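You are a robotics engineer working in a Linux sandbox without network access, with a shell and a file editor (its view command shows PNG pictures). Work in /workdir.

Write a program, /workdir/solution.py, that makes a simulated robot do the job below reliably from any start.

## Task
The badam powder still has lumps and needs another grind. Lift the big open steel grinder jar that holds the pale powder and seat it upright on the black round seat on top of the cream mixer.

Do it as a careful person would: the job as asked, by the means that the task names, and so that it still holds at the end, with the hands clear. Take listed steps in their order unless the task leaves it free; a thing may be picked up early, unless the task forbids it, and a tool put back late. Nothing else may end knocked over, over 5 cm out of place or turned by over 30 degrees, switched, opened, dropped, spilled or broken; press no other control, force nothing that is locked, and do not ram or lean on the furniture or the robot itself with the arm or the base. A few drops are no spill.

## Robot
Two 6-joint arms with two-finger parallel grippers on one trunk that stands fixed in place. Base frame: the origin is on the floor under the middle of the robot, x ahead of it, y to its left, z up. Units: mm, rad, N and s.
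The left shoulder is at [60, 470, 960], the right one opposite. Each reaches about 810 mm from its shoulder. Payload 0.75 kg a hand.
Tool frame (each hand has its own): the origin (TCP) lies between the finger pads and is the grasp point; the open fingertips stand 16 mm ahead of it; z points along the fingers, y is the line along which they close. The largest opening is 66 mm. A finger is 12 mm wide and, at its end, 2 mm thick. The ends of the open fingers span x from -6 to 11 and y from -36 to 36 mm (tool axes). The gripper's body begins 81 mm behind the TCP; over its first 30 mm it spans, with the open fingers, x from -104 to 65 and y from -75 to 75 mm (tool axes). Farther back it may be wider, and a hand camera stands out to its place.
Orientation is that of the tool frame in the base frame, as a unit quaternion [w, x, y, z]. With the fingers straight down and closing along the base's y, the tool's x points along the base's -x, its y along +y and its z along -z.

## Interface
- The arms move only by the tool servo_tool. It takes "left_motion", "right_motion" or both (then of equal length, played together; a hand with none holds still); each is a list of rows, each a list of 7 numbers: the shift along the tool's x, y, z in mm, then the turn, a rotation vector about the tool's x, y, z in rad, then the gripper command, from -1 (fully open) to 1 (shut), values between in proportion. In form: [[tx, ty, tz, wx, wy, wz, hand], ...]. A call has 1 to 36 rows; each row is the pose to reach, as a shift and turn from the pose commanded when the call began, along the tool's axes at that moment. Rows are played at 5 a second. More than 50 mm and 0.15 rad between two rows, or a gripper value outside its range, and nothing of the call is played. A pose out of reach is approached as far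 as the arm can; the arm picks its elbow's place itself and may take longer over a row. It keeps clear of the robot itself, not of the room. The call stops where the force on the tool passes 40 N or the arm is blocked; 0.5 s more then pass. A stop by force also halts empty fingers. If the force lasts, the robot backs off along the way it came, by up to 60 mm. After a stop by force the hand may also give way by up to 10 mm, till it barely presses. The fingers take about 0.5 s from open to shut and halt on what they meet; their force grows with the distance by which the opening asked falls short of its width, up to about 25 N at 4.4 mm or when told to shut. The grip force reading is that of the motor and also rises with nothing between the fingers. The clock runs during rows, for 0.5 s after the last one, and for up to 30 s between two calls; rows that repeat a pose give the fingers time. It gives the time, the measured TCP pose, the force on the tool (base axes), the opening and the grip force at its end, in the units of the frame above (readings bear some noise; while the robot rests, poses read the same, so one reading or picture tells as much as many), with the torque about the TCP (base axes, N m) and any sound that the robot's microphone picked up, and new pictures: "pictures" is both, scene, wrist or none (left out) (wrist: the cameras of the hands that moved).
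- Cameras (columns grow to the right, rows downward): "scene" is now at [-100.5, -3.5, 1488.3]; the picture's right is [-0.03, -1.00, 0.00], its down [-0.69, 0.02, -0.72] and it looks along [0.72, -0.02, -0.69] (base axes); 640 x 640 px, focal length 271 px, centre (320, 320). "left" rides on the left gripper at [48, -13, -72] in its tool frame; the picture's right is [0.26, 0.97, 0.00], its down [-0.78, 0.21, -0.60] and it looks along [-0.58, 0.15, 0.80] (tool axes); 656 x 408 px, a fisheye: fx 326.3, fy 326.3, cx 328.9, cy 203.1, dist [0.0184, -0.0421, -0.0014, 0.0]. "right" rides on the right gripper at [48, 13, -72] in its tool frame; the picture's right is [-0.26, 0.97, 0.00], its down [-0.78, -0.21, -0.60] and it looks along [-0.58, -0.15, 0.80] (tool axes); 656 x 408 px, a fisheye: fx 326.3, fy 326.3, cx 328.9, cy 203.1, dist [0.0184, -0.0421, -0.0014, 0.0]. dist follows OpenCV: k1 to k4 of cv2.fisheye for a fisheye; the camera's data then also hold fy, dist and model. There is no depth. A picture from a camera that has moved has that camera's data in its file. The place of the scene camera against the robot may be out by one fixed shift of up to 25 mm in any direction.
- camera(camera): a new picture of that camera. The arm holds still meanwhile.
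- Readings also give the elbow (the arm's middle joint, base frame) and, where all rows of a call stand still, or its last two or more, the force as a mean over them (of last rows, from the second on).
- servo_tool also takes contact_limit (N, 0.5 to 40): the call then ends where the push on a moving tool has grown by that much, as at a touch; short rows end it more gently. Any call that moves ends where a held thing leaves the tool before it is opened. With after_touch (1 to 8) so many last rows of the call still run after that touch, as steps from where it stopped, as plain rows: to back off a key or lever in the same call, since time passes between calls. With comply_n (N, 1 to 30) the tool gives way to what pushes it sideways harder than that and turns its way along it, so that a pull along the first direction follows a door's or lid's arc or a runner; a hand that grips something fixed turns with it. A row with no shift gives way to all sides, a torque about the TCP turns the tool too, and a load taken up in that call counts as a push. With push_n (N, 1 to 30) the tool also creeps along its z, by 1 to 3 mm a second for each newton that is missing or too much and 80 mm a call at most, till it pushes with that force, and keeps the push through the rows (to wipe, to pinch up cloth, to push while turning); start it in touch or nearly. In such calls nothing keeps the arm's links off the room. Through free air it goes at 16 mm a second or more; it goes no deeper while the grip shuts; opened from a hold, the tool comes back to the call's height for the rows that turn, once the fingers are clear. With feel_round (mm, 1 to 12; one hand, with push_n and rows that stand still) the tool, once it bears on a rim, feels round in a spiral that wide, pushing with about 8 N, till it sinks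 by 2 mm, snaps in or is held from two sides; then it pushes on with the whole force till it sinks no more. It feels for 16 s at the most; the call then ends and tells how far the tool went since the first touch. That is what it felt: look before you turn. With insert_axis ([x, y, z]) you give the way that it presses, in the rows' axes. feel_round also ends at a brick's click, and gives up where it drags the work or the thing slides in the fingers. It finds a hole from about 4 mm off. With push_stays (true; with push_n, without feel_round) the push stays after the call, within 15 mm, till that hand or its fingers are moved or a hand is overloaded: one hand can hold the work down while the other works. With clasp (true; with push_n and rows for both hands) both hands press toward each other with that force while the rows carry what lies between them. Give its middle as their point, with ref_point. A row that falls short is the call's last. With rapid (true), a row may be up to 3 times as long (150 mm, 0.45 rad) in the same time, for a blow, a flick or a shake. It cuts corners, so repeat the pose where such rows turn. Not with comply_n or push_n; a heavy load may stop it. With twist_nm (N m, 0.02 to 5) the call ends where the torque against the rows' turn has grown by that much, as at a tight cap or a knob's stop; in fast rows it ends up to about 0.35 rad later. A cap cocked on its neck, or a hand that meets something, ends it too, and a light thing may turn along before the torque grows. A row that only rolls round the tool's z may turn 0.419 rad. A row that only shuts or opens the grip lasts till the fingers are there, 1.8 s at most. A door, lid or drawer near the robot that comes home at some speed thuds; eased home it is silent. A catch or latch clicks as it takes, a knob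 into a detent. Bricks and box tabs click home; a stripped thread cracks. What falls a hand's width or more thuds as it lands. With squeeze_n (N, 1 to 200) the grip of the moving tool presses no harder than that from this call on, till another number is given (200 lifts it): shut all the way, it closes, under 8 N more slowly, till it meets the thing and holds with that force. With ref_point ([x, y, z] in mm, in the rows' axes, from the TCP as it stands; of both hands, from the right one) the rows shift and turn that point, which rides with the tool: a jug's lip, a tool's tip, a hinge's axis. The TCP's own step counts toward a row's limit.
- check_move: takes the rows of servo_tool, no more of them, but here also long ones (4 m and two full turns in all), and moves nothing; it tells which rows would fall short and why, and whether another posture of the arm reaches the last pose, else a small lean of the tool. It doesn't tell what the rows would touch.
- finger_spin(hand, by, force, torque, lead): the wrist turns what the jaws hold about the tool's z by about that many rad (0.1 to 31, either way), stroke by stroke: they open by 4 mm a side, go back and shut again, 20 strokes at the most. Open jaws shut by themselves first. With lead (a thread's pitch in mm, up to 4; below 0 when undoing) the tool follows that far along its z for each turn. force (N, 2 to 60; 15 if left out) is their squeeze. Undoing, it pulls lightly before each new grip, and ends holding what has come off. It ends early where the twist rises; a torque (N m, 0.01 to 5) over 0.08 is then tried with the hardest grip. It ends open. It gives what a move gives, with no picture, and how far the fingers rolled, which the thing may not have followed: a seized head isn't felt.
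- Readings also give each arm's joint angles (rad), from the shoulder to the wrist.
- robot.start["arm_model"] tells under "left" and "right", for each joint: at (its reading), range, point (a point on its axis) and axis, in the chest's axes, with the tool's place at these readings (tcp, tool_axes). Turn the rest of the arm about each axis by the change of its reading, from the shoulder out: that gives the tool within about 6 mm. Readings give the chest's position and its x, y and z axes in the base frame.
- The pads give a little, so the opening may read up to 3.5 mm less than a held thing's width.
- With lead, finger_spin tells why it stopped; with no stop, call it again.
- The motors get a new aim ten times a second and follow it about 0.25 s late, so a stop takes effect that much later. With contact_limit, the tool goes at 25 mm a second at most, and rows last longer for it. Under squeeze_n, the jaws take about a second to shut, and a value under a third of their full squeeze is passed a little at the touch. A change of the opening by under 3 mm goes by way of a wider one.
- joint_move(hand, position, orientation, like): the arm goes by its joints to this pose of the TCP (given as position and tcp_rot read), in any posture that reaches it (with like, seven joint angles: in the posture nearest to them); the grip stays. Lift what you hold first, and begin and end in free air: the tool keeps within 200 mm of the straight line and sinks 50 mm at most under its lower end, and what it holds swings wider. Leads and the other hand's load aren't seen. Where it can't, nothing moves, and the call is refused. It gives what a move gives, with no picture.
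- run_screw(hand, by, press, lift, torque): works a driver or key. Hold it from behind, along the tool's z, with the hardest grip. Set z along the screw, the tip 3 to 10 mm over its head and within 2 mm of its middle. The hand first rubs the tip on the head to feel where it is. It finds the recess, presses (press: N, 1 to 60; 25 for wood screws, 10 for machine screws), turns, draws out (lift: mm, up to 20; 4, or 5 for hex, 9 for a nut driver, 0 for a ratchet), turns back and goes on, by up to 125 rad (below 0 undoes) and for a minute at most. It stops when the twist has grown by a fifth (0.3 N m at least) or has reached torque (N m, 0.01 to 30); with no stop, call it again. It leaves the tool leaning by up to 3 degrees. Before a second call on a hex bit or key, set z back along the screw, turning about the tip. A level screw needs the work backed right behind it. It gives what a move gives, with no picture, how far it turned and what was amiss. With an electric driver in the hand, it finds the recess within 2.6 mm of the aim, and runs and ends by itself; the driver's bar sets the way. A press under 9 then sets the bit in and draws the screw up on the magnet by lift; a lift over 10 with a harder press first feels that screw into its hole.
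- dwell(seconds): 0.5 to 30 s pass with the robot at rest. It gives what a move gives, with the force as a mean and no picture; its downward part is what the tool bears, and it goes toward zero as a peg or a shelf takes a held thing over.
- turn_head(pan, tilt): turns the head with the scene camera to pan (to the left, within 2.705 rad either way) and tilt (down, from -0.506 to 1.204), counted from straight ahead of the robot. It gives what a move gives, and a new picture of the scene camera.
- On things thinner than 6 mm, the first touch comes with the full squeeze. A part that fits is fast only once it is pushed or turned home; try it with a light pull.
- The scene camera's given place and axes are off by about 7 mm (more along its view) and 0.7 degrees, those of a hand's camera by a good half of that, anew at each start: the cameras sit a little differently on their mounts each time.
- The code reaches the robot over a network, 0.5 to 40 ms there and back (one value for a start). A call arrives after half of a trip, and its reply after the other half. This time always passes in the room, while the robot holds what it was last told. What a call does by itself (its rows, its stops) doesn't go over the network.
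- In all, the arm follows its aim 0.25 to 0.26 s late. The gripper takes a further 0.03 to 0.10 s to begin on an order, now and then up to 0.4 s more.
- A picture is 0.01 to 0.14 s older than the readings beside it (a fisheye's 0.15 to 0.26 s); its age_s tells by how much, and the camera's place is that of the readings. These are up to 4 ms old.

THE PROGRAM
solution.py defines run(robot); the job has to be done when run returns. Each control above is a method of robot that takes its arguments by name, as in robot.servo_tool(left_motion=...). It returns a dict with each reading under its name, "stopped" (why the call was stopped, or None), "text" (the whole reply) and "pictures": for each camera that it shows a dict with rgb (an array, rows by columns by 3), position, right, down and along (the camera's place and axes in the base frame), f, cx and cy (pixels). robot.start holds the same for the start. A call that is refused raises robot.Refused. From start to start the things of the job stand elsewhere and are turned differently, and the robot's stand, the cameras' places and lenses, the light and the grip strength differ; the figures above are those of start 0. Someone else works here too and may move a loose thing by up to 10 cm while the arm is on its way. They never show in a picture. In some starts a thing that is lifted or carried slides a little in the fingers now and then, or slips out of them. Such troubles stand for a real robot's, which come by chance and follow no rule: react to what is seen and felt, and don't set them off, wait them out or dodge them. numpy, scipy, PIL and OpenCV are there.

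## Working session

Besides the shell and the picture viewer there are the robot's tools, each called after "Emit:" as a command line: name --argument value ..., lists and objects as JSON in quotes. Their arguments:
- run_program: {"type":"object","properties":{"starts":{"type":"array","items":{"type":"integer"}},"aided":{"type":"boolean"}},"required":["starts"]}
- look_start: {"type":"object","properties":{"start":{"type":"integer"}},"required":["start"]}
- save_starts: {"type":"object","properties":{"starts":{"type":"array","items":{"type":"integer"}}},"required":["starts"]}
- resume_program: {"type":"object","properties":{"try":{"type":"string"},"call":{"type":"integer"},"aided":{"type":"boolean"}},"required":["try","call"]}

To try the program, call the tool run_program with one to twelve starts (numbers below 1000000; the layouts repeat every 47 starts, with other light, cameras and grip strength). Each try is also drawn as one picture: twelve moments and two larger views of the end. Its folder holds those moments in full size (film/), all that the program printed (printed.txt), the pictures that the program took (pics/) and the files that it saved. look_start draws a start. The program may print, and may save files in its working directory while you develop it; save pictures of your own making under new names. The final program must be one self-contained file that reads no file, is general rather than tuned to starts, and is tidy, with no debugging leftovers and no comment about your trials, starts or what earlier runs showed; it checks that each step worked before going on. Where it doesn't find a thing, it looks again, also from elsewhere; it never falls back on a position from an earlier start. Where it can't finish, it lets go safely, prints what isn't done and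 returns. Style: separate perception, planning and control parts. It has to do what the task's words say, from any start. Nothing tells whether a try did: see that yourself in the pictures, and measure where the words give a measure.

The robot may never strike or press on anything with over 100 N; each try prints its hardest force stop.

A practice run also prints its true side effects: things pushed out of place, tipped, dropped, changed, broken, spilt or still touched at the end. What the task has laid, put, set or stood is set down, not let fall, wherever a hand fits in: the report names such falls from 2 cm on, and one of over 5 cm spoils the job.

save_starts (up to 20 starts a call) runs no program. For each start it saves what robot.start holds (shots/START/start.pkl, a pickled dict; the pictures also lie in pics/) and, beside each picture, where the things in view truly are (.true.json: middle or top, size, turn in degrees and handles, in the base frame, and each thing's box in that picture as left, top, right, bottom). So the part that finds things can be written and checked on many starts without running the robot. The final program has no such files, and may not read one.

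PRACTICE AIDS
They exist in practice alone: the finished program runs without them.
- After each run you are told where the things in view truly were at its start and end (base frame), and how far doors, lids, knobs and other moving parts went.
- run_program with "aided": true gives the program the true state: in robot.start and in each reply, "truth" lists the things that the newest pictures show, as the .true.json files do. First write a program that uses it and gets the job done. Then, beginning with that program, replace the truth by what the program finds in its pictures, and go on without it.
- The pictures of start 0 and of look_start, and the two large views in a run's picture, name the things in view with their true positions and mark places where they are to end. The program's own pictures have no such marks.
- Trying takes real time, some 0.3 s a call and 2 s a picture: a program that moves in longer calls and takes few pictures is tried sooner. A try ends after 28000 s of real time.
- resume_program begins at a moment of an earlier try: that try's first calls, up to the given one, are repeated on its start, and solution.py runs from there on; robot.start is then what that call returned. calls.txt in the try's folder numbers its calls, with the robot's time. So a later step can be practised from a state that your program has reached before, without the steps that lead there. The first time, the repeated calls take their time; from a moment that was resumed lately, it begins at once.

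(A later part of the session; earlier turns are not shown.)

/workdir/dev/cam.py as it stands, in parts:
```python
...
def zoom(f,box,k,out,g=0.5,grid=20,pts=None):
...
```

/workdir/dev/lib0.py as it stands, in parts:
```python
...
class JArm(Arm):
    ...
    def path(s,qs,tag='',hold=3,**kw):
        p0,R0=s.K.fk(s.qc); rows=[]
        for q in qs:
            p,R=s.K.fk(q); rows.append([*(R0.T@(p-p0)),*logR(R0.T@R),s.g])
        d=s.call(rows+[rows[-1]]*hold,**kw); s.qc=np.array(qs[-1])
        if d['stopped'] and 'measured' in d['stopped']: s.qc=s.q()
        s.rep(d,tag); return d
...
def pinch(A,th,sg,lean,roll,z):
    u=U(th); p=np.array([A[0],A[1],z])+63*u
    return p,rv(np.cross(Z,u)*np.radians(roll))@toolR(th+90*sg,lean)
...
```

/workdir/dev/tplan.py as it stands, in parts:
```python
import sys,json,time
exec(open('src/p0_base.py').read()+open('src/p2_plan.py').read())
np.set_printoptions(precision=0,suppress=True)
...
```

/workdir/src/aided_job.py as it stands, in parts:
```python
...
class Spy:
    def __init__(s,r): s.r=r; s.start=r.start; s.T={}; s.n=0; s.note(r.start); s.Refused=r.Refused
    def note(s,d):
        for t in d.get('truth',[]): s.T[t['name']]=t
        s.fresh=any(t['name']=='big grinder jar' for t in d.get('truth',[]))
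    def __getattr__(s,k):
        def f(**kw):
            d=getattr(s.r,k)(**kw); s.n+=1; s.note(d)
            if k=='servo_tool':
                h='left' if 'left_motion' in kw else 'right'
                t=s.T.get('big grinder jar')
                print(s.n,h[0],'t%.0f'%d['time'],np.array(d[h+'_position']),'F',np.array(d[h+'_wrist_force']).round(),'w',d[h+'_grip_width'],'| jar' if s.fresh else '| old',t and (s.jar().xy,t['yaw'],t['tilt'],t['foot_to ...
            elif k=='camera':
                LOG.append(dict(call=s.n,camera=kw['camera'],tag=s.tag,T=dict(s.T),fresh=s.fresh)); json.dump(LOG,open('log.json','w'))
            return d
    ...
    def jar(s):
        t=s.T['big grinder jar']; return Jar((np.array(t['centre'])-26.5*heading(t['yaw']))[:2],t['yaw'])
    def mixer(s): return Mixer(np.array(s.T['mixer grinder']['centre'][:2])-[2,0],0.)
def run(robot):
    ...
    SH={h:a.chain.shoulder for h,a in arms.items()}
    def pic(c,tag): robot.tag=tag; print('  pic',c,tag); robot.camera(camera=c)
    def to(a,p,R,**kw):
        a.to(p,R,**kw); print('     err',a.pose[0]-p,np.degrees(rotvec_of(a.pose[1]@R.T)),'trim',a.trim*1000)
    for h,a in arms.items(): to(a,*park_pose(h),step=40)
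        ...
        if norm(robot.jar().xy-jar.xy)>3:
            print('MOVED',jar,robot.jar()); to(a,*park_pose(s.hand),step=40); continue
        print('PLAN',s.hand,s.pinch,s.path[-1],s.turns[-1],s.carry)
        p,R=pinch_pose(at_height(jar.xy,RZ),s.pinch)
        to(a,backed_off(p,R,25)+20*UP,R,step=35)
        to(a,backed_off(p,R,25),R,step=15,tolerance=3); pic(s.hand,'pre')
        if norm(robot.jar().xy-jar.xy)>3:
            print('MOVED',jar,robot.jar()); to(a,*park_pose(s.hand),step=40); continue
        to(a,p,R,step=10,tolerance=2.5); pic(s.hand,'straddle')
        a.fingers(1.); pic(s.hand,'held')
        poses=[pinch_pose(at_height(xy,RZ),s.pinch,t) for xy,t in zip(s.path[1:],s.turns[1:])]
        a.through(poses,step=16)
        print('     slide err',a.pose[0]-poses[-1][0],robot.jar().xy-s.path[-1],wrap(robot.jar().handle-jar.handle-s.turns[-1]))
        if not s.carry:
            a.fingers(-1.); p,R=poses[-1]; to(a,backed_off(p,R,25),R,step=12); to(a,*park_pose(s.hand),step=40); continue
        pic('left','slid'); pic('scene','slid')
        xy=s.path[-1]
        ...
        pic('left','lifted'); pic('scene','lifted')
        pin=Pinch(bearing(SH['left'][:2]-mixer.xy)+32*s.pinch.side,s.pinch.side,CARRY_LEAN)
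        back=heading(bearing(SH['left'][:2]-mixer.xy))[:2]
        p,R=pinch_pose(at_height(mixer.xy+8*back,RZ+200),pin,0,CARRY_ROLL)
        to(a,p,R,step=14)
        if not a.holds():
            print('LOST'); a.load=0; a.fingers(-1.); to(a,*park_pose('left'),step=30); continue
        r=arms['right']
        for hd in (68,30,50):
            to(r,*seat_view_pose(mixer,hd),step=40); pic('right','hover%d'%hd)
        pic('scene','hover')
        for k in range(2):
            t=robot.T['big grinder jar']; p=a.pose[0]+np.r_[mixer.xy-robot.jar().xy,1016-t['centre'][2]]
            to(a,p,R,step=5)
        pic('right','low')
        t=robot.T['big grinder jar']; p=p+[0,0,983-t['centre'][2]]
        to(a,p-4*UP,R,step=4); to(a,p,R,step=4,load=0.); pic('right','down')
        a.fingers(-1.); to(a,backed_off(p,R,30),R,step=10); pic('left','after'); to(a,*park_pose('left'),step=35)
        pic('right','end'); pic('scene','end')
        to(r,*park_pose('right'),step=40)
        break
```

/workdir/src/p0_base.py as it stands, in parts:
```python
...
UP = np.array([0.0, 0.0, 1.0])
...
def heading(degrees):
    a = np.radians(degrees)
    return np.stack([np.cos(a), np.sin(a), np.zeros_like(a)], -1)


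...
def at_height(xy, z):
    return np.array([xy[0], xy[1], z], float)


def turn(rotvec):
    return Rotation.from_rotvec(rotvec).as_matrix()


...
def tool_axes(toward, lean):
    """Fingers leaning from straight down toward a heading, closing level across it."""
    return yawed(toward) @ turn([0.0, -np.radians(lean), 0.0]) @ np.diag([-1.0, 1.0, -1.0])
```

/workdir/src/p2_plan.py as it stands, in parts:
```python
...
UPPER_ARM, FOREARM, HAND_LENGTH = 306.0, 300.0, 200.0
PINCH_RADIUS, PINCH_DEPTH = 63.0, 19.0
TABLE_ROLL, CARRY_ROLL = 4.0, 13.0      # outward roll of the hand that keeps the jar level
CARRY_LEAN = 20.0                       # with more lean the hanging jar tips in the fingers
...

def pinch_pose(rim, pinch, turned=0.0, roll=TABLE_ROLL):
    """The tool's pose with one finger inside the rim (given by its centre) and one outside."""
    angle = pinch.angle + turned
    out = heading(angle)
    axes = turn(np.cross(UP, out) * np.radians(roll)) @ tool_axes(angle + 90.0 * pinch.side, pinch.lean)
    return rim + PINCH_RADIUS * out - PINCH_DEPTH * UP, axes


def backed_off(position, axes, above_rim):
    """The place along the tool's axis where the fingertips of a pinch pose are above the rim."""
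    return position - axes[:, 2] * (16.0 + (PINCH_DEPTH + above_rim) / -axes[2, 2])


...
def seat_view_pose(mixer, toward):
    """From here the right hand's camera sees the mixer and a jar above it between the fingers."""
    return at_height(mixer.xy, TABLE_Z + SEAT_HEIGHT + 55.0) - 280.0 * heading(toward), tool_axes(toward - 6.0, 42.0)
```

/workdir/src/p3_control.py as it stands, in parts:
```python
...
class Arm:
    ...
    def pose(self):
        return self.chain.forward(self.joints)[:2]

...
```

Emit:
run_program --starts '[4,18]' --aided true

```text
start 4: the program ran to its end; ended at 68 s after 42 calls; force stops 0; side effects: none; picture: runs/015_start4/film.png
truly, at the start (base frame, mm): big grinder jar middle [460.0, -20.0, 833.0], turned -174.0 degrees; mixer jar seat top [580.0, 220.0, 910.0], turned 90.0 degrees; mixer seat pin middle [512.0, 220.0, 910.0], slid to -0.0 (shut 0.0, open 3.0); mixer motor coupler middle [580.0, 220.0, 932.0], turned to -0.0 degrees (shut 0.0, open 360.0); mixer grinder middle [582.0, 220.0, 847.0], turned 90.0 degrees; flour sieve middle [415.0, -285.0, 784.0], turned 90.0 degrees
truly, at the end (base frame, mm): big grinder jar middle [560.0, 206.0, 983.0], turned -147.0 degrees; big grinder jar lid pin middle [505.0, 173.0, 1053.0], slid to -0.0 (shut 0.0, open 3.0); mixer seat pin middle [512.0, 220.0, 907.0], slid to 3.0 (shut 0.0, open 3.0); steel milk jug middle [416.0, -441.0, 828.0], turned -120.0 degrees; flour sieve middle [415.0, -285.0, 784.0], turned 90.0 degrees; spice pot lid middle [405.0, -610.0, 844.0], turned 90.0 degrees; mixer grinder plug middle [550.0, 608.0, 930.0], turned 0.0 degrees; mixer grinder cord middle [501.0, 468.0, 784.0]; mixer grinder middle [582.0,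 220.0, 847.0], turned 90.0 degrees; spice pot middle [405.0, -610.0, 804.0], turned 90.0 degrees; storage jar lid middle [410.0, -720.0, 879.0], turned 95.0 degrees
truly, parts that move: mixer seat pin slides from 0 (shut) to 3 (open) mm: -0 at the start, -0 to 3 on the way, 3 at the end; mixer motor coupler turns from 0 (shut) to 360 (open) degrees: -0 at the start, -0 to -0 on the way, -0 at the end; dial turns from 0 (shut) to 355 (open) degrees: 0 at the start, 0 to 0 on the way, 0 at the end; big grinder jar lid pin slides from 0 (shut) to 3 (open) mm: -0 at the start, -0 to -0 on the way, -0 at the end; socket switch turns from -9 (shut) to 9 (open) degrees: 9 at the start, 9 to 9 on the way, 9 at the end
3]), -175.0, 5, [944.0, 1108.0]) 
     err [-0.3  0.9 -3.9] [ 0.5 -0.  -0.4] trim [ 0.5 -1.3  2.7 -1.9 -4.7  1.7]
  pic left lifted
  pic scene lifted
22 l t38 [ 539.1  278.  1082.5] F [ -8.   5. -17.] w 4.1 | jar (array([573.4, 232.6]), -144.0, 6, [943.0, 1108.0]) 
     err [-0.1  1.2 -3.1] [ 0.5  0.4 -0.3] trim [ 0.5 -1.3  2.7 -1.9 -4.7  1.7]
23 r t41 [473.6 -40.  961.1] F [ 1.  2. -1.] w 66.0 | jar (array([573.4, 232.6]), -144.0, 6, [944.0, 1109.0]) 
     err [-1.8 -0.3 -4.4] [-0.8  0.2  0.1] trim [0. 0. 0. 0. 0. 0.]
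  pic right hover68
25 r t44 [336.2  78.8 961.4] F [ -3. -13.  -5.] w 66.0 | jar (array([573.4, 231.6]), -144.0, 6, [945.0, 1110.0]) 
     err [-0.6 -1.5 -4.1] [-0.5  0.3 -0.1] trim [0. 0. 0. 0. 0. 0.]
  pic right hover30
27 r t46 [400.6   6.2 960.7] F [ 2.  3. -2.] w 66.0 | jar (array([573.4, 231.6]), -144.0, 6, [945.0, 1110.0]) 
     err [ 0.5  0.8 -4.3] [-0.4  0.1  0. ] trim [0. 0. 0. 0. 0. 0.]
  pic right hover50
  pic scene hover
30 l t48 [ 545.9  265.8 1070.9] F [ 8. -4. -4.] w 4.1 | jar (array([580.4, 220.6]), -144.0, 6, [931.0, 1096.0]) 
     err [ 0.7  0.9 -2.5] [ 0.7  0.1 -0.7] trim [ 0.5 -1.3  2.7 -1.9 -4.7  1.7]
31 l t50 [ 546.5  265.  1071.9] F [10. -6. -3.] w 4.1 | jar (array([581.4, 219.6]), -144.0, 6, [932.0, 1098.0]) 
     err [ 0.6 -0.2 -1.5] [ 0.2 -0.1 -0.4] trim [ 0.5 -1.3  2.7 -1.9 -4.7  1.7]
  pic right low
33 l t53 [ 548.5  267.2 1061.4] F [ 9. -3. 11.] w 4.1 | jar (array([580.2, 217.4]), -147.0, 4, [927.0, 1091.0]) 
     err [ 2.8  2.2 23.3] [-0.8 -3.2 -0.1] trim [ 0.5 -1.3  2.7 -1.9 -4.7  1.7]
34 l t55 [ 548.6  268.5 1061.2] F [ 4. -1. 12.] w 3.9 | jar (array([581. , 218.8]), -146.0, 4, [928.0, 1091.0]) 
     err [ 2.5  3.  19.7] [-0.4 -2.7  0.1] trim [ 0.5 -1.3  2.7 -1.9 -4.7  1.7]
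  pic right down
36 l t58 [ 548.5  268.5 1061.4] F [ 3. -2.  2.] w 66.0 | jar (array([582.2, 220.4]), -147.0, 0, [910.0, 1056.0]) 
37 l t61 [ 518.   265.6 1104.4] F [-8.  5. -7.] w 66.0 | jar (array([582.2, 220.4]), -147.0, 0, [910.0, 1056.0]) 
     err [ 0.2  1.  -0.4] [ 0.  -0.1  0.1] trim [ 0.5 -1.3  2.7 -1.9 -4.7  1.7]
  pic left after
39 l t64 [ 291.9  349.5 1107.7] F [ 1.  1. -1.] w 66.0 | jar (array([582.2, 220.4]), -147.0, 0, [910.0, 1056.0]) 
     err [ 2.  -0.6 -2.4] [ 0.1 -0.1 -0.1] trim [ 0.5 -1.3  2.7 -1.9 -4.7  1.7]
  pic right end
  pic scene end
42 r t68 [ 290.3 -348.8 1107.8] F [2. 1. 2.] w 66.0 | jar (array([582.2, 220.4]), -147.0, 0, [910.0, 1056.0]) 
     err [ 0.2  1.1 -2.2] [-0.6  0.2 -0. ] trim [0. 0. 0. 0. 0. 0.]

start 18: the program ran to its end; ended at 96 s after 57 calls; force stops 0; side effects: none; picture: runs/015_start18/film.png
truly, at the start (base frame, mm): big grinder jar middle [617.0, -76.0, 833.0], turned -180.0 degrees; mixer jar seat top [580.0, 220.0, 910.0], turned 90.0 degrees; storage jar lid middle [410.0, -720.0, 879.0], turned 95.0 degrees; spice pot lid middle [405.0, -610.0, 844.0], turned 90.0 degrees; storage jar lid middle [415.0, -850.0, 879.0], turned 105.0 degrees; storage jar middle [410.0, -720.0, 821.0], turned 95.0 degrees; spice pot middle [405.0, -610.0, 804.0], turned 90.0 degrees; storage jar middle [415.0, -850.0, 821.0], turned 105.0 degrees; mixer motor coupler middle [580.0, 220.0, 932.0], turned to -0.0 degrees (shut 0.0, open 360.0); steel milk jug middle [416.0, -441.0, 828.0], turned -120.0 degrees; cardamom bowl middle [525.0, -615.0, 774.0], turned 90.0 degrees; pistachio bowl middle [560.0, -720.0, 777.0], turned 90.0 degrees; husk bowl middle [565.0, -825.0, 774.0], turned 90.0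 degrees; mixer grinder middle [582.0, 220.0, 847.0], turned 90.0 degrees; almond bowl middle [635.0, -620.0, 783.0], turned 90.0 degrees
truly, at the end (base frame, mm): big grinder jar middle [559.0, 203.0, 983.0], turned -140.0 degrees; big grinder jar lid pin middle [509.0, 163.0, 1053.0], slid to -0.0 (shut 0.0, open 3.0); steel milk jug middle [416.0, -441.0, 828.0], turned -120.0 degrees; flour sieve middle [415.0, -285.0, 784.0], turned 90.0 degrees; spice pot lid middle [405.0, -610.0, 844.0], turned 90.0 degrees; mixer grinder plug middle [550.0, 608.0, 930.0], turned 0.0 degrees; mixer grinder cord middle [501.0, 468.0, 784.0]; spice pot middle [405.0, -610.0, 804.0], turned 90.0 degrees; mixer grinder middle [582.0, 220.0, 847.0], turned 90.0 degrees; storage jar lid middle [410.0, -720.0, 879.0], turned 95.0 degrees
truly, parts that move: mixer motor coupler turns from 0 (shut) to 360 (open) degrees: -0 at the start, -0 to -0 on the way, 0 at the end; big grinder jar lid pin slides from 0 (shut) to 3 (open) mm: -0 at the start, -0 to -0 on the way, -0 at the end; mixer speed dial turns from 0 (shut) to 120 (open) degrees: 0 at the start, 0 to 0 on the way, 0 at the end; dial turns from 0 (shut) to 355 (open) degrees: 0 at the start, 0 to 0 on the way, 0 at the end; mixer seat pin slides from 0 (shut) to 3 (open) mm: -0 at the start, -0 to 3 on the way, 3 at the end; socket switch turns from -9 (shut) to 9 (open) degrees: 9 at the start, 9 to 9 on the way, 9 at the end
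array([391.7, 133.4]), -166.0, 4, [949.0, 1113.0]) 
     err [-0.5 -0.9 -3. ] [ 0.8  0.3 -0.8] trim [0. 0. 0. 0. 0. 0.]
  pic left lifted
  pic scene lifted
37 l t66 [ 537.3  277.1 1085.4] F [ -9.   4. -15.] w 4.5 | jar (array([573. , 227.4]), -139.0, 5, [952.0, 1117.0]) 
     err [-1.9  0.2 -0.1] [ 0.5  0.3 -0.8] trim [0. 0. 0. 0. 0. 0.]
38 r t69 [476.7 -41.3 952.9] F [-4. -3. -3.] w 65.8 | jar (array([573. , 228.4]), -139.0, 5, [952.0, 1118.0]) 
     err [  2.   -2.  -11.6] [-1.   0.5  0.2] trim [ -1.2  18.5   5.1 -10.9  -4.3  -0.1]
  pic right hover68
40 r t72 [339.2  78.5 956.7] F [ -3. -14.  -5.] w 65.8 | jar (array([573. , 228.4]), -139.0, 5, [953.0, 1119.0]) 
     err [ 1.5 -1.2 -8.6] [-0.8  0.4  0.2] trim [ -1.2  18.5   5.1 -10.9  -4.3  -0.1]
  pic right hover30
42 r t74 [402.8   3.  949.2] F [ 9. 12.  0.] w 65.8 | jar (array([573. , 228.4]), -139.0, 5, [953.0, 1119.0]) 
     err [  2.4  -2.2 -15.2] [-1.2  0.5  0.1] trim [ -1.2  18.5   5.1 -10.9  -4.3  -0.1]
  pic right hover50
  pic scene hover
45 l t76 [ 544.7  270.2 1063.7] F [16. -9. -0.] w 4.5 | jar (array([580. , 221.4]), -139.0, 5, [929.0, 1095.0]) 
     err [-0.6  1.  -3.3] [ 0.5  0.4 -0.6] trim [0. 0. 0. 0. 0. 0.]
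46 l t78 [ 543.9  270.8 1067.3] F [-11.   7. -16.] w 4.5 | jar (array([579. , 222.4]), -139.0, 5, [933.0, 1099.0]) 
     err [-0.4  2.1  0.3] [ 0.5  0.1 -0.5] trim [0. 0. 0. 0. 0. 0.]
  pic right low
48 l t81 [ 545.5  269.  1036.5] F [ 7. -4.  0.] w 4.8 | jar (array([577.6, 218.7]), -141.0, 3, [906.0, 1066.0]) 
     err [1.1 0.3 6.7] [ 0.2 -0.6 -0.3] trim [0. 0. 0. 0. 0. 0.]
49 l t83 [ 545.1  270.4 1036. ] F [10. -4.  8.] w 4.8 | jar (array([577.6, 219.7]), -141.0, 3, [906.0, 1066.0]) 
     err [0.5 1.3 1.7] [ 0.3 -0.4 -0.1] trim [0. 0. 0. 0. 0. 0.]
  pic right down
51 l t86 [ 545.   270.9 1035.7] F [ 2. -0.  2.] w 65.5 | jar (array([579.3, 220. ]), -140.0, 0, [910.0, 1056.0]) 
52 l t89 [ 516.5  266.7 1094.6] F [ 4. -1. -1.] w 65.5 | jar (array([579.3, 220. ]), -140.0, 0, [910.0, 1056.0]) 
     err [-0.1 -1.5 -3.3] [ 0.3  0.3 -0.1] trim [0. 0. 0. 0. 0. 0.]
  pic left after
54 l t92 [ 292.1  349.6 1109.5] F [ 6. -3.  7.] w 65.5 | jar (array([579.3, 220. ]), -140.0, 0, [910.0, 1056.0]) 
     err [ 2.4 -0.4 -0.3] [ 0.1  0.2 -0.1] trim [0. 0. 0. 0. 0. 0.]
  pic right end
  pic scene end
57 r t96 [ 294.7 -349.8 1103.5] F [-3. -2. -7.] w 65.8 | jar (array([579.3, 220. ]), -140.0, 0, [910.0, 1056.0]) 
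     err [ 4.9 -0.1 -6.3] [-0.9  1.1 -0.1] trim [ -1.2  18.5   5.1 -10.9  -4.3  -0.1]
```

```bash
cd /workdir; cut -c1-230 runs/015_start4/printed.txt | head -40; echo; cut -c1-330 runs/015_start18/printed.txt | head -70; ls runs/015_start18 runs/015_start18/pics
```

```text
1 l t2 [ 290.9  349.7 1108.8] F [ 3. -3.  5.] w 66.0 | jar (array([486.4, -17.2]), -174.0, 0, [760.0, 906.0]) 
     err [ 1.  -0.3 -1.5] [ 0.2  0.2 -0.1] trim [0. 0. 0. 0. 0. 0.]
2 r t5 [ 291.  -348.4 1108.7] F [2. 2. 1.] w 66.0 | jar (array([486.4, -17.2]), -174.0, 0, [760.0, 906.0]) 
     err [ 1.1  1.6 -1. ] [-0.2  0.  -0.3] trim [0. 0. 0. 0. 0. 0.]
  pic scene survey
4 l t8 [ 376.2  109.3 1063.1] F [ 0. -1. -0.] w 66.0 | jar (array([486.4, -17.2]), -174.0, 0, [760.0, 906.0]) 
     err [ 0.3  0.3 -1.1] [0.2 0.1 0.1] trim [0. 0. 0. 0. 0. 0.]
  pic left view
PLAN left Pinch(angle=np.float64(91.18116833822484), side=-1, lean=20.0) [390. 100.] 0.0 True
6 l t11 [463.7  50.1 962.6] F [-1.  2. -2.] w 66.0 | jar (array([486.4, -17.2]), -174.0, 0, [760.0, 906.0]) 
     err [ 0.2  0.7 -2.2] [ 0.3  0.3 -0. ] trim [0. 0. 0. 0. 0. 0.]
7 l t13 [464.6  49.3 947.8] F [ 6. -6.  4.] w 66.0 | jar (array([486.4, -17.2]), -174.0, 0, [760.0, 906.0]) 
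8 l t15 [464.2  50.  944.1] F [ 8. -8.  3.] w 66.0 | jar (array([486.4, -17.2]), -174.0, 0, [760.0, 906.0]) 
     err [ 0.5  0.6 -0.3] [-0.1 -0.   0.1] trim [ 1.1  0.9  6.8 -1.5 -4.1  2.7]
  pic left pre
10 l t17 [483.3  46.4 882.1] F [-5.  4. -3.] w 66.0 | jar (array([486.4, -17.2]), -174.0, 0, [760.0, 906.0]) 
11 l t19 [484.7  44.8 884.5] F [ 8. -9.  1.] w 66.0 | jar (array([486.4, -17.2]), -174.0, 0, [760.0, 906.0]) 
     err [-0.  -0.7 -0.8] [-0.1 -0.1 -0. ] trim [ 0.5 -1.3  2.7 -1.9 -4.7  1.7]
  pic left straddle
13 l t21 [483.9  43.3 884.4] F [ 0. -2.  0.] w 4.2 | jar (array([487.3, -10.8]), -173.0, 0, [760.0, 906.0]) 
  pic left held
15 l t27 [389.7 161.4 884.6] F [ 2. -1. -0.] w 4.2 | jar (array([397.1, 107.6]), -170.0, 0, [760.0, 906.0]) 
     slide err [ 1.1 -1.8 -0.4] [7.1 7.6] 4.0
  pic left slid
  pic scene slid
18 l t30 [389.7 163.5 913.7] F [  1.  -2. -11.] w 4.1 | jar (array([395.4, 106.8]), -176.0, 5, [776.0, 940.0]) 
     err [ 1.2  0.5 -2. ] [ 0.3 -0.1 -0.5] trim [ 0.5 -1.3  2.7 -1.9 -4.7  1.7]
19 l t34 [ 388.6  163.6 1081.8] F [-0.  0. -8.] w 4.1 | jar (array([394.4, 109.3]), -175.0, 5, [944.0, 1108.0]) 
     err [-0.3  0.9 -3.9] [ 0.5 -0.  -0.4] trim [ 0.5 -1.3  2.7 -1.9 -4.7  1.7]
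  pic left lifted
  pic scene lifted
22 l t38 [ 539.1  278.  1082.5] F [ -8.   5. -17.] w 4.1 | jar (array([573.4, 232.6]), -144.0, 6, [943.0, 1108.0]) 
     err [-0.1  1.2 -3.1] [ 0.5  0.4 -0.3] trim [ 0.5 -1.3  2.7 -1.9 -4.7  1.7]
23 r t41 [473.6 -40.  961.1] F [ 1.  2. -1.] w 66.0 | jar (array([573.4, 232.6]), -144.0, 6, [944.0, 1109.0]) 
     err [-1.8 -0.3 -4.4] [-0.8  0.2  0.1] trim [0. 0. 0. 0. 0. 0.]
  pic right hover68
25 r t44 [336.2  78.8 961.4] F [ -3. -13.  -5.] w 66.0 | jar (array([573.4, 231.6]), -144.0, 6, [945.0, 1110.0]) 
     err [-0.6 -1.5 -4.1] [-0.5  0.3 -0.1] trim [0. 0. 0. 0. 0. 0.]
  pic right hover30
27 r t46 [400.6   6.2 960.7] F [ 2.  3. -2.] w 66.0 | jar (array([573.4, 231.6]), -144.0, 6, [945.0, 1110.0]) 

1 l t2 [ 291.5  349.2 1107.2] F [ 6. -1.  5.] w 66.1 | jar (array([643.5, -76. ]), -180.0, 0, [760.0, 906.0]) 
     err [ 1.4 -0.7 -2.5] [ 0.3  0.3 -0.1] trim [0. 0. 0. 0. 0. 0.]
2 r t6 [ 294.3 -351.1 1112.3] F [5. 1. 3.] w 66.1 | jar (array([643.5, -76. ]), -180.0, 0, [760.0, 906.0]) 
     err [ 4.3 -1.6  2.5] [ 0.   0.4 -0.1] trim [0. 0. 0. 0. 0. 0.]
  pic scene survey
4 r t8 [ 454.  -200.7 1064.8] F [-4. -2. -1.] w 66.1 | jar (array([643.5, -76. ]), -180.0, 0, [760.0, 906.0]) 
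     err [-3.9  0.6  0.1] [ 0.1  0.3 -0. ] trim [0. 0. 0. 0. 0. 0.]
  pic right view
PLAN right Pinch(angle=np.float64(-75.96463180303851), side=1, lean=50.0) [420. -20.] 0.0 False
6 r t11 [ 596.9 -156.2  961. ] F [-2. -2. -0.] w 66.1 | jar (array([643.5, -76. ]), -180.0, 0, [760.0, 906.0]) 
     err [-0.1  0.3  1.9] [ 0.4  0.3 -0.2] trim [0. 0. 0. 0. 0. 0.]
7 r t12 [ 597.4 -156.4  943.1] F [-6. -6. -1.] w 66.1 | jar (array([643.5, -76. ]), -180.0, 0, [760.0, 906.0]) 
8 r t14 [ 596.7 -156.   939.8] F [-4. -3. -2.] w 66.1 | jar (array([643.5, -76. ]), -180.0, 0, [760.0, 906.0]) 
     err [0.2 0.  0.4] [ 0.1 -0.   0.1] trim [ 0.8  3.2  1.6 -5.3 -1.3 -0.3]
  pic right pre
10 r t17 [ 658.8 -135.   894.3] F [-14. -11.   1.] w 66.1 | jar (array([644.5, -76. ]), 180.0, 0, [760.0, 906.0]) 
11 r t18 [ 659.9 -136.   894. ] F [-1. -0.  5.] w 66.1 | jar (array([644.5, -76. ]), 180.0, 0, [760.0, 906.0]) 
12 r t20 [ 660.4 -135.5  893.2] F [-6. -5.  6.] w 66.1 | jar (array([644.5, -76. ]), 180.0, 0, [760.0, 906.0]) 
     err [1.5 1.7 8. ] [ 1.2 -0.5 -0.1] trim [ -1.2  18.5   5.1 -10.9  -4.3  -0.1]
  pic right straddle
14 r t22 [ 659.  -132.5  893.8] F [-10.  -5.   4.] w 9.0 | jar (array([630.6, -81.1]), -165.0, 0, [760.0, 907.0]) 
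  pic right held
16 r t28 [442.9 -83.  891.5] F [8. 1. 6.] w 9.0 | jar (array([419.6, -31.1]), -165.0, 2, [758.0, 912.0]) 
     slide err [ 7.4 -1.9  6.3] [ -0.4 -11.1] 15.0
17 r t30 [436.3 -80.7 888. ] F [-0.  0.  3.] w 65.8 | jar (array([420.6, -31.1]), -165.0, 0, [760.0, 906.0]) 
18 r t33 [373.4 -98.8 933.3] F [ 6.  6. -1.] w 65.8 | jar (array([412.8, -37. ]), -167.0, 0, [760.0, 906.0]) 
     err [ 0.2  1.6 -6. ] [-0.4  0.7  0.4] trim [ -1.2  18.5   5.1 -10.9  -4.3  -0.1]
19 r t36 [ 294.  -351.9 1099.4] F [-2. -1. -4.] w 65.8 | jar (array([412.8, -37. ]), -167.0, 0, [760.0, 906.0]) 
     err [  4.2  -2.  -10.4] [-0.9  1.1 -0.2] trim [ -1.2  18.5   5.1 -10.9  -4.3  -0.1]
  pic scene survey
21 l t39 [ 333.3   77.2 1063.7] F [-2.  3. -4.] w 66.1 | jar (array([412.8, -37. ]), -167.0, 0, [760.0, 906.0]) 
     err [-0.9  1.2 -1.3] [ 0.4  0.3 -0.1] trim [0. 0. 0. 0. 0. 0.]
  pic left view
PLAN left Pinch(angle=np.float64(94.83726230065317), side=-1, lean=20.0) [390. 130.] 0.0 True
23 l t43 [385.1  29.7 964.8] F [-6. 12. -5.] w 66.1 | jar (array([412.8, -37. ]), -167.0, 0, [760.0, 906.0]) 
     err [-0.6  1.7  0.8] [0.1 0.1 0.3] trim [0. 0. 0. 0. 0. 0.]
24 l t44 [384.7  29.  944.9] F [ 3. -6. -0.] w 66.1 | jar (array([412.8, -37. ]), -167.0, 0, [760.0, 906.0]) 
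     err [-1.1  1.  -0.2] [ 0.2  0.3 -0.2] trim [0. 0. 0. 0. 0. 0.]
  pic left pre
26 l t47 [406.7  25.9 884. ] F [ 5. -9.  1.] w 66.1 | jar (array([412.8, -37. ]), -167.0, 0, [760.0, 906.0]) 
     err [-0.8 -0.2 -1.3] [ 0.1  0.2 -0. ] trim [0. 0. 0. 0. 0. 0.]
  pic left straddle
28 l t49 [405.4  24.7 883.2] F [-1. -0.  0.] w 4.2 | jar (array([412.5, -29.7]), -164.0, 0, [760.0, 906.0]) 
  pic left held
30 l t55 [383.6 191.2 883.7] F [-2.  0.  0.] w 3.9 | jar (array([392.3, 135.7]), -163.0, 0, [760.0, 906.0]) 
     slide err [-0.6 -1.3 -2.1] [2.3 5.7] 4.0
  pic left slid
  pic scene slid
33 l t58 [385.5 191.7 912.9] F [ 2. -2. -9.] w 4.2 | jar (array([393.7, 133.4]), -166.0, 5, [780.0, 945.0]) 
     err [ 0.8 -0.9 -2.6] [ 0.6  0.2 -0.6] trim [0. 0. 0. 0. 0. 0.]
34 l t62 [ 384.1  192.  1082. ] F [ 4. -5. -6.] w 4.2 | jar (array([391.7, 133.4]), -166.0, 4, [949.0, 1113.0]) 
     err [-0.5 -0.9 -3. ] [ 0.8  0.3 -0.8] trim [0. 0. 0. 0. 0. 0.]
  pic left lifted
  pic scene lifted
37 l t66 [ 537.3  277.1 1085.4] F [ -9.   4. -15.] w 4.5 | jar (array([573. , 227.4]), -139.0, 5, [952.0, 1117.0]) 
     err [-1.9  0.2 -0.1] [ 0.5  0.3 -0.8] trim [0. 0. 0. 0. 0. 0.]
38 r t69 [476.7 -41.3 952.9] F [-4. -3. -3.] w 65.8 | jar (array([573. , 228.4]), -139.0, 5, [952.0, 1118.0]) 
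     err [  2.   -2.  -11.6] [-1.   0.5  0.2] trim [ -1.2  18.5   5.1 -10.9  -4.3  -0.1]
  pic right hover68
40 r t72 [339.2  78.5 956.7] F [ -3. -14.  -5.] w 65.8 | jar (array([573. , 228.4]), -139.0, 5, [953.0, 1119.0]) 
     err [ 1.5 -1.2 -8.6] [-0.8  0.4  0.2] trim [ -1.2  18.5   5.1 -10.9  -4.3  -0.1]
  pic right hover30
42 r t74 [402.8   3.  949.2] F [ 9. 12.  0.] w 65.8 | jar (array([573. , 228.4]), -139.0, 5, [953.0, 1119.0]) 
     err [  2.4  -2.2 -15.2] [-1.2  0.5  0.1] trim [ -1.2  18.5   5.1 -10.9  -4.3  -0.1]
  pic right hover50
  pic scene hover
45 l t76 [ 544.7  270.2 1063.7] F [16. -9. -0.] w 4.5 | jar (array([580. , 221.4]), -139.0, 5, [929.0, 1095.0]) 
     err [-0.6  1.  -3.3] [ 0.5  0.4 -0.6] trim [0. 0. 0. 0. 0. 0.]
46 l t78 [ 543.9  270.8 1067.3] F [-11.   7. -16.] w 4.5 | jar (array([579. , 222.4]), -139.0, 5, [933.0, 1099.0]) 
     err [-0.4  2.1  0.3] [ 0.5  0.1 -0.5] trim [0. 0. 0. 0. 0. 0.]
runs/015_start18:
calls.txt
film
film.png
log.json
pics
printed.txt
solution.py

runs/015_start18/pics:
000_left.json
000_left.png
000_right.json
000_right.png
000_scene.json
000_scene.png
004_scene.json
004_scene.png
006_right.json
006_right.png
011_right.json
011_right.png
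016_right.json
016_right.png
019_right.json
019_right.png
026_scene.json
026_scene.png
028_left.json
028_left.png
032_left.json
032_left.png
034_left.json
034_left.png
037_left.json
037_left.png
040_left.json
040_left.png
041_scene.json
041_scene.png
045_left.json
045_left.png
046_scene.json
046_scene.png
050_right.json
050_right.png
052_right.json
052_right.png
054_right.json
054_right.png
055_scene.json
055_scene.png
058_right.json
058_right.png
062_right.json
062_right.png
066_left.json
066_left.png
068_right.json
068_right.png
069_scene.json
069_scene.png
```

```bash
cd /workdir; cat > dev/show.py <<'EOF'
import cv2, numpy as np, glob, sys
def g(im): return (255*(im/255.)**0.55).astype(np.uint8)
run=glob.glob(f'runs/{sys.argv[1]}*')[0]
fs=[]
for a in sys.argv[2:]: fs+=sorted(glob.glob(f'{run}/pics/*{a}*.png'))
ims=[]
for f in fs:
    im=g(cv2.imread(f))
    if 'scene' in f: im=cv2.resize(im[200:404,110:438],None,fx=2,fy=2,interpolation=cv2.INTER_CUBIC)
    cv2.putText(im,f.split('/')[-1][:-4],(5,20),0,.6,(0,255,255),2); ims.append(im)
n=3 if len(ims)>4 else 2
while len(ims)%n: ims.append(ims[0]*0)
cv2.imwrite('v/a.png',np.vstack([np.hstack(ims[k:k+n]) for k in range(0,len(ims),n)]))
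EOF
python dev/show.py 015_start18 006_r 011_r 016_r 019_r 028_l 032_l 034_l 045_l 046_s 050_r 052_r 054_r
```

```text
(no output)
```

View /workdir/v/a.png

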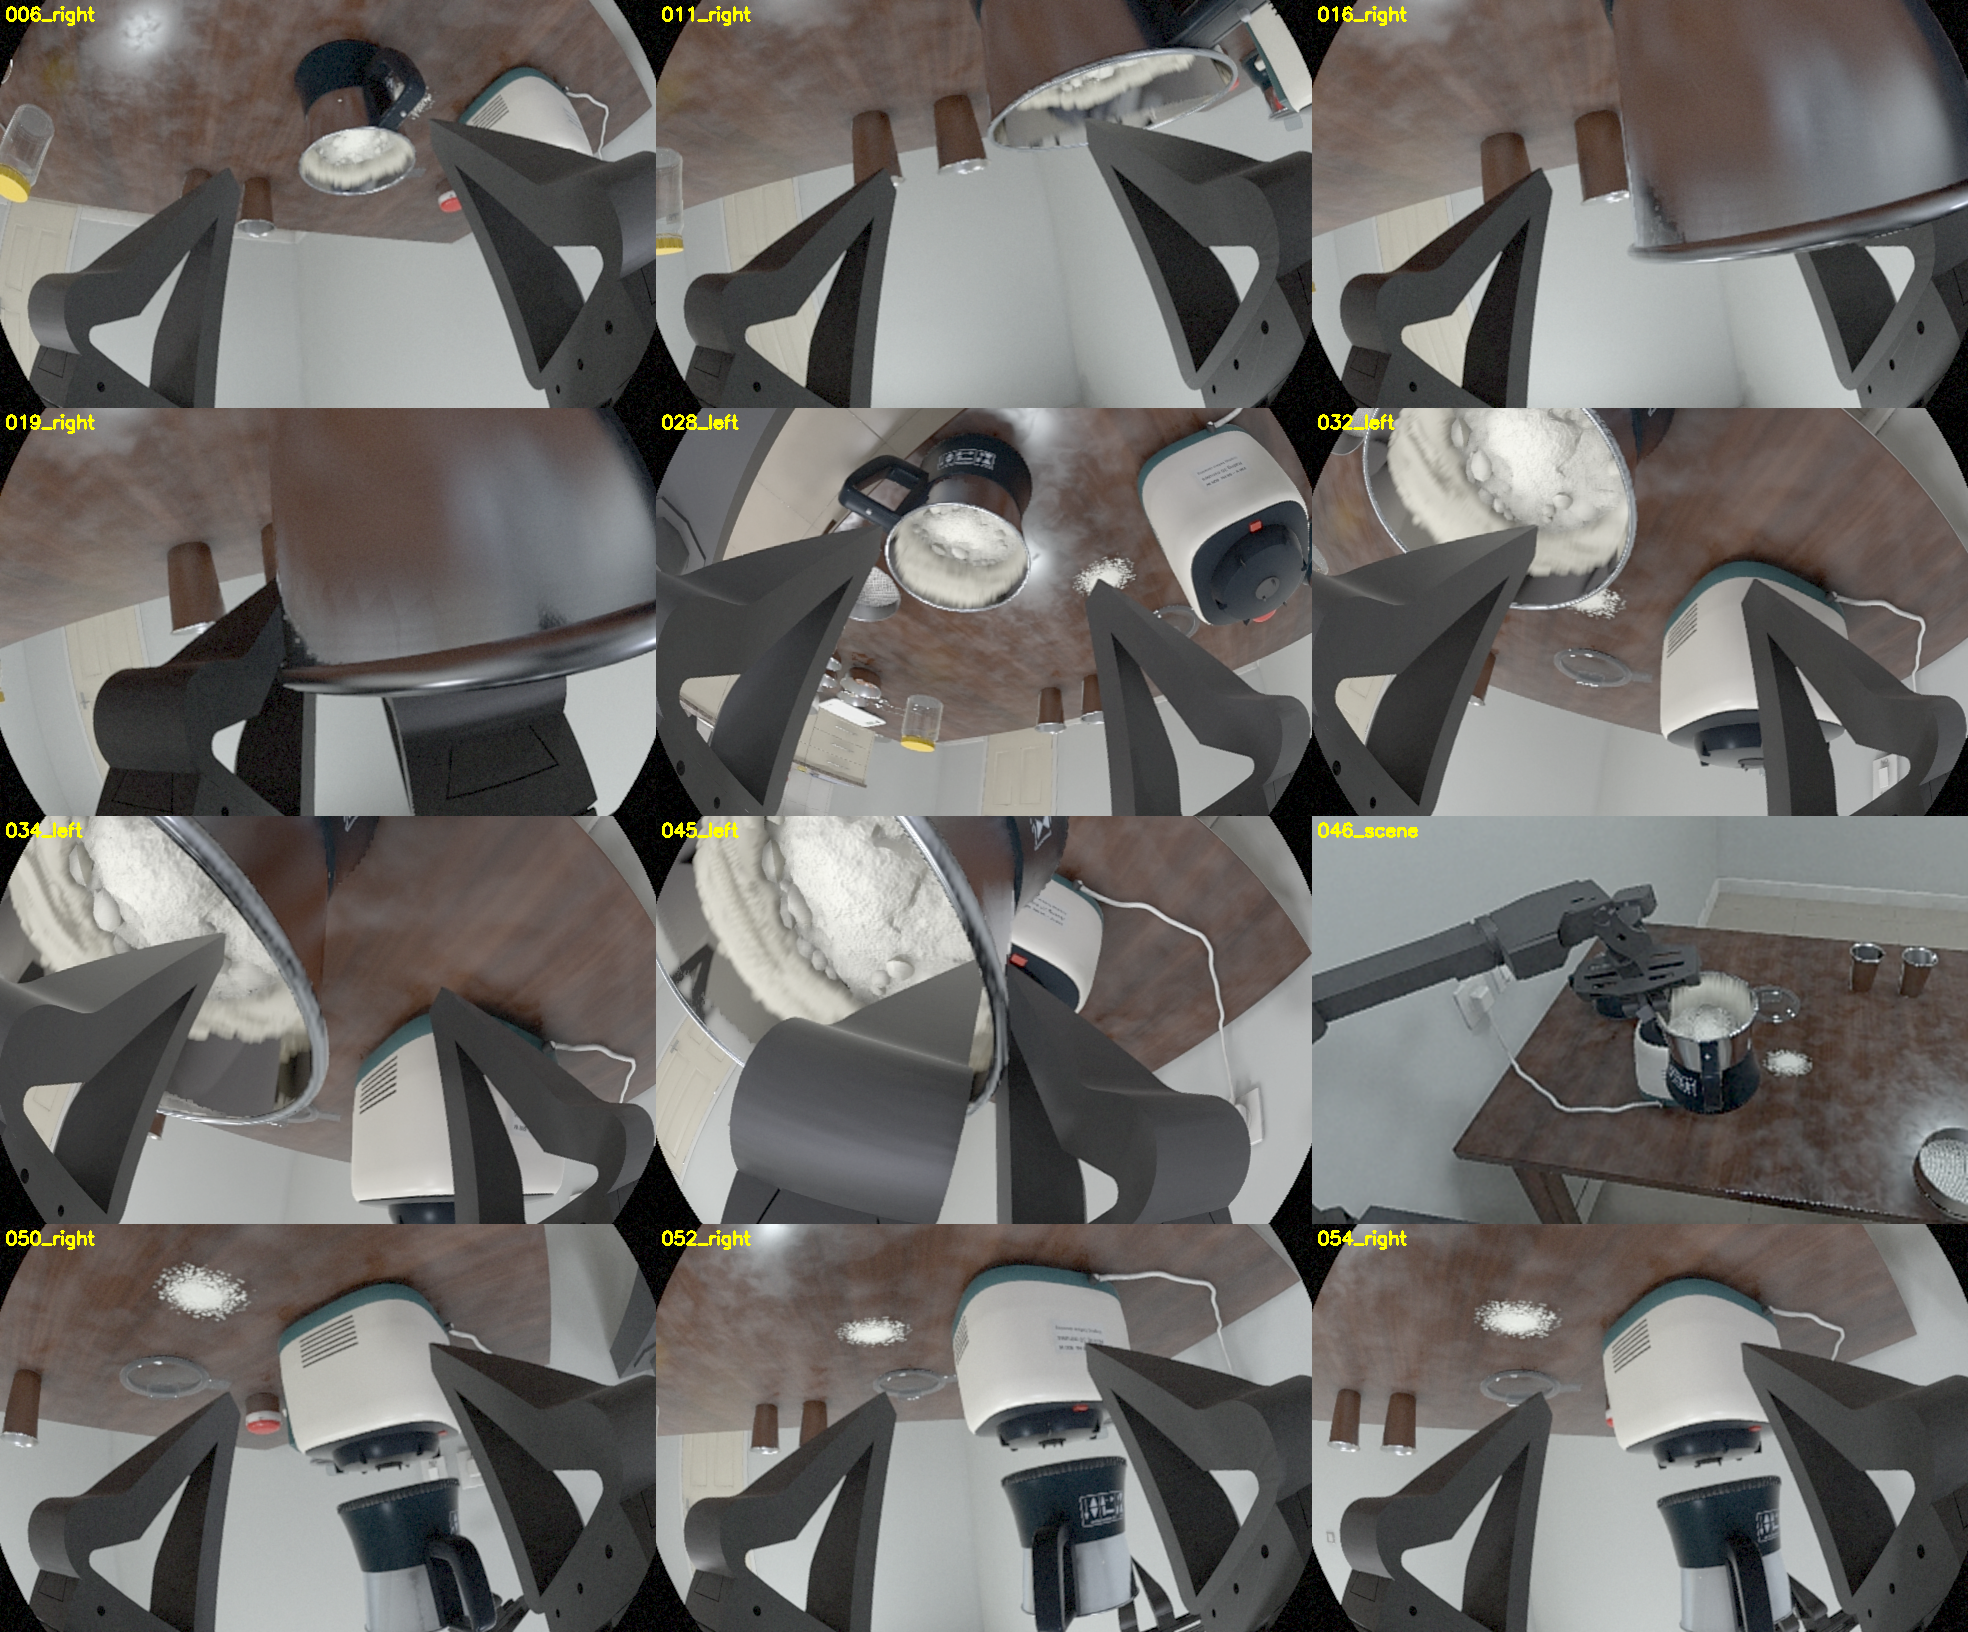

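```bash
cd /workdir; python - <<'EOF'
import sys,glob; sys.path.insert(0,'dev')
from cam import *
a=zoom('runs/015_start18/pics/052_right.png',(280,20,500,408),3,None)
b=zoom('runs/015_start18/pics/028_left.png',(460,0,656,240),4.85,None)
cv2.imwrite('v/a.png',np.hstack([a[:1160],b[:1160]]))
EOF
ls runs/002_start0/pics | grep png | tr '\n' ' '
```

```text
000_left.png 000_right.png 000_scene.png 002_scene.png 004_left.png 006_left.png 008_left.png 011_left.png 013_left.png 015_left.png 019_right.png 021_right.png 024_right.png 026_right.png 028_right.png 029_scene.png 
```

View /workdir/v/a.png

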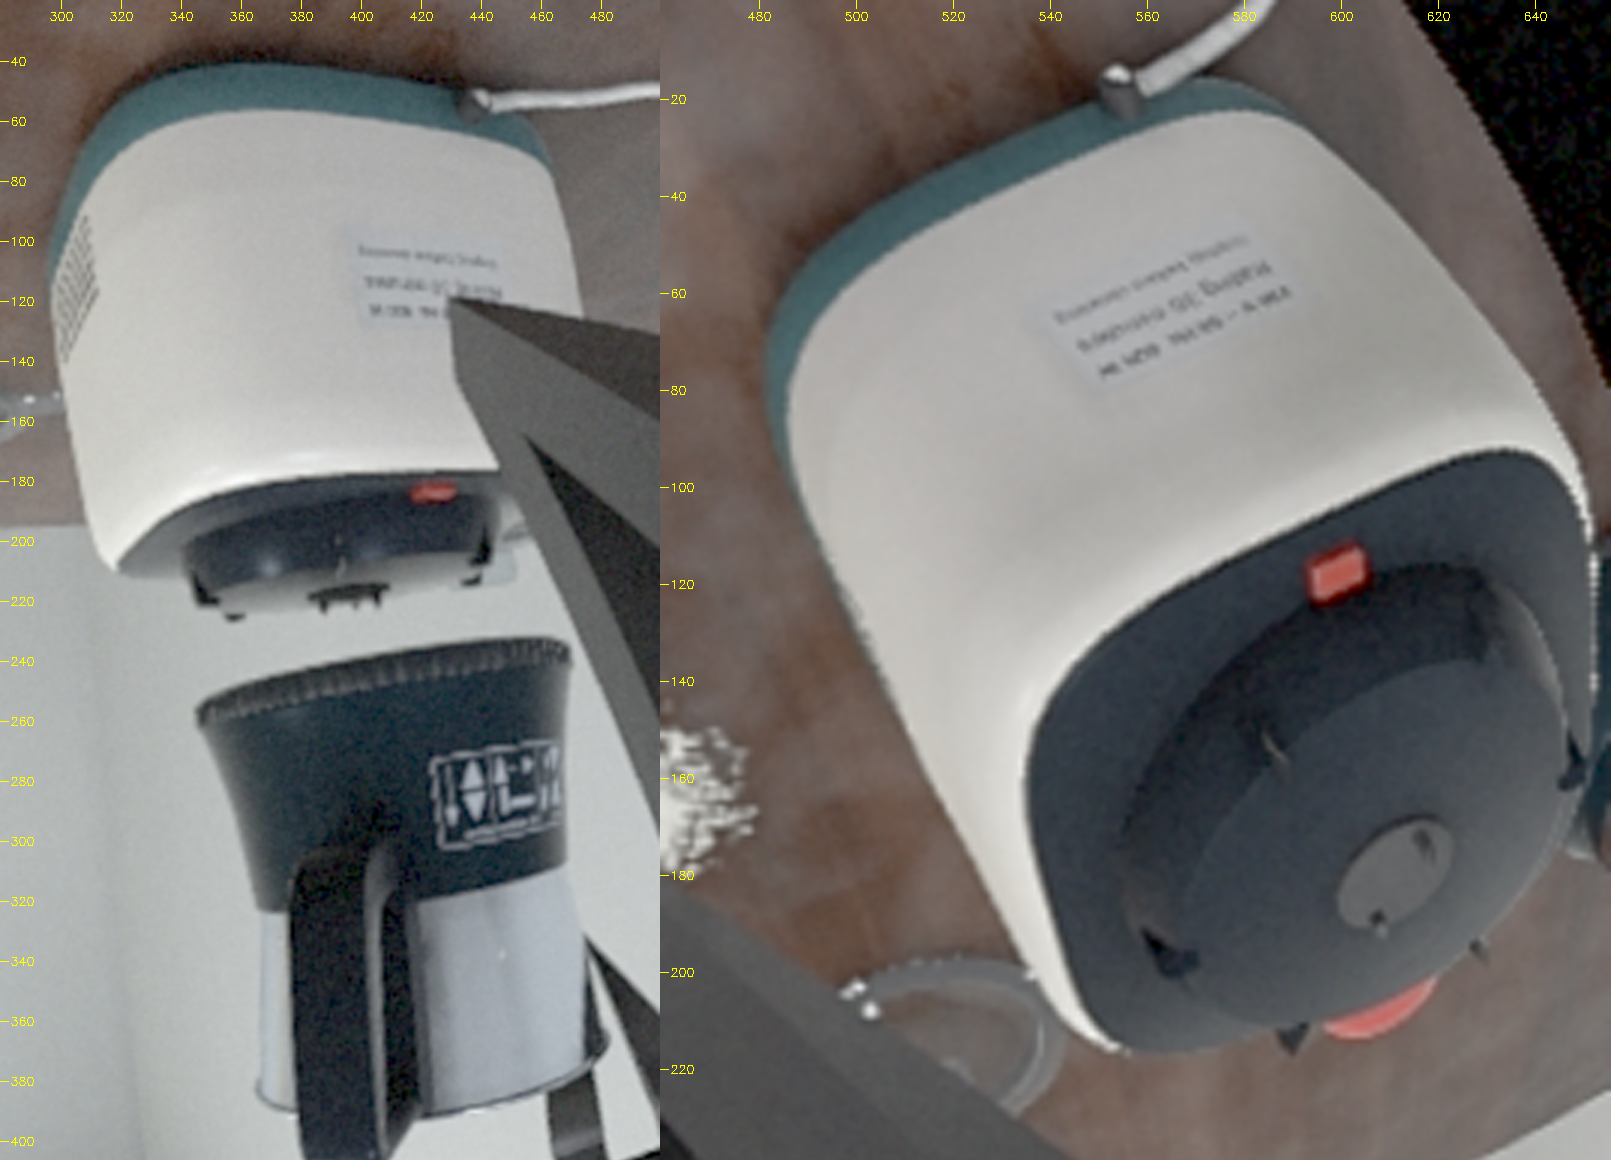

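```bash
cd /workdir; python - <<'EOF'
s=open('src/p2_plan.py').read()
s=s.replace("PINCH_RADIUS, PINCH_DEPTH = 63.0, 19.0\n","PINCH_RADIUS = 63.0\n")
s=s.replace('''def pinch_pose(''','''def pinch_depth(lean):
    """A leaning finger goes less deep, or its thick part would come down on the rim."""
    return 27.0 - 0.4 * lean


def pinch_pose(''')
s=s.replace("PINCH_DEPTH * UP","pinch_depth(pinch.lean) * UP")
s=s.replace("    return position - axes[:, 2] * (16.0 + (PINCH_DEPTH + above_rim) / -axes[2, 2])","    steepness = -axes[2, 2]\n    return position - axes[:, 2] * (16.0 + (pinch_depth(np.degrees(np.arccos(steepness))) + above_rim) / steepness)")
s=s.replace("- 280.0 * heading(toward), tool_axes(toward - 6.0, 42.0)","- 280.0 * heading(toward), tool_axes(toward + 6.0, 47.0)")
open('src/p2_plan.py','w').write(s)
s=open('src/aided_job.py').read()
s=s.replace("to(a,p,R,step=10,tolerance=2.5)","to(a,p,R,step=10)")
s=s.replace("for hd in (68,30,50):","for hd in (22,58):")
s=s.replace("t=robot.T['big grinder jar']; p=a.pose[0]+np.r_[mixer.xy-robot.jar().xy,1016-t['centre'][2]]\n            to(a,p,R,step=5)",
"""c,Rj=robot.jarpose(); foot=c-Rj@[26.5,0,73]; ax=np.cross(Rj[:,2],UP); print('   foot',foot,'tilt',np.degrees(ax))
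            p0,R0=a.pose; Q=turn(ax*0.8); p=at_height(mixer.xy,943)+Q@(p0-foot); R=Q@R0
            to(a,p,R,step=5)""")
s=s.replace("    def mixer(s)","""    def jarpose(s):
        t=s.T['big grinder jar']; c=np.array(t['centre']); A=[[86,0,29]]; B=[np.array(t['handles'][0])-c]
        if s.pin: A.append([64,0,70]); B.append(np.array(s.T['big grinder jar lid pin']['centre'])-c)
        else: A.append([0,0,10]); B.append([0,0,10])
        return c,Rotation.align_vectors(B,A)[0].as_matrix()
    def mixer(s)""")
s=s.replace("        s.fresh=any(","        s.pin=any(t['name']=='big grinder jar lid pin' for t in d.get('truth',[]))\n        s.fresh=any(")
s=s.replace("fresh=s.fresh)","fresh=s.fresh,pin=s.pin)")
s=s.replace("print(s.n,h[0]","s.out(s.n,h[0]").replace("print('     err'","robot.out('     err'").replace("print('  pic'","robot.out('  pic'")
s=s.replace("    def note(s,d):","    def out(s,*a): print(*a,file=FULL,flush=True)\n    def note(s,d):").replace("LOG=[]","LOG=[]; FULL=open('full.txt','w')")
s=s.replace("d['stopped'] or '')","d['stopped'] or '')\n                if d['stopped']: print(s.n,'STOP',d['stopped'])")
s=s.replace("pic('right','down')","pic('right','down'); print('down',robot.T['big grinder jar'])")
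open('src/aided_job.py','w').write(s)
EOF
cat src/p0_base.py src/p2_plan.py src/p3_control.py src/aided_job.py > solution.py; python -c "import solution"; rm -f full.txt
```

```text
(no output)
```

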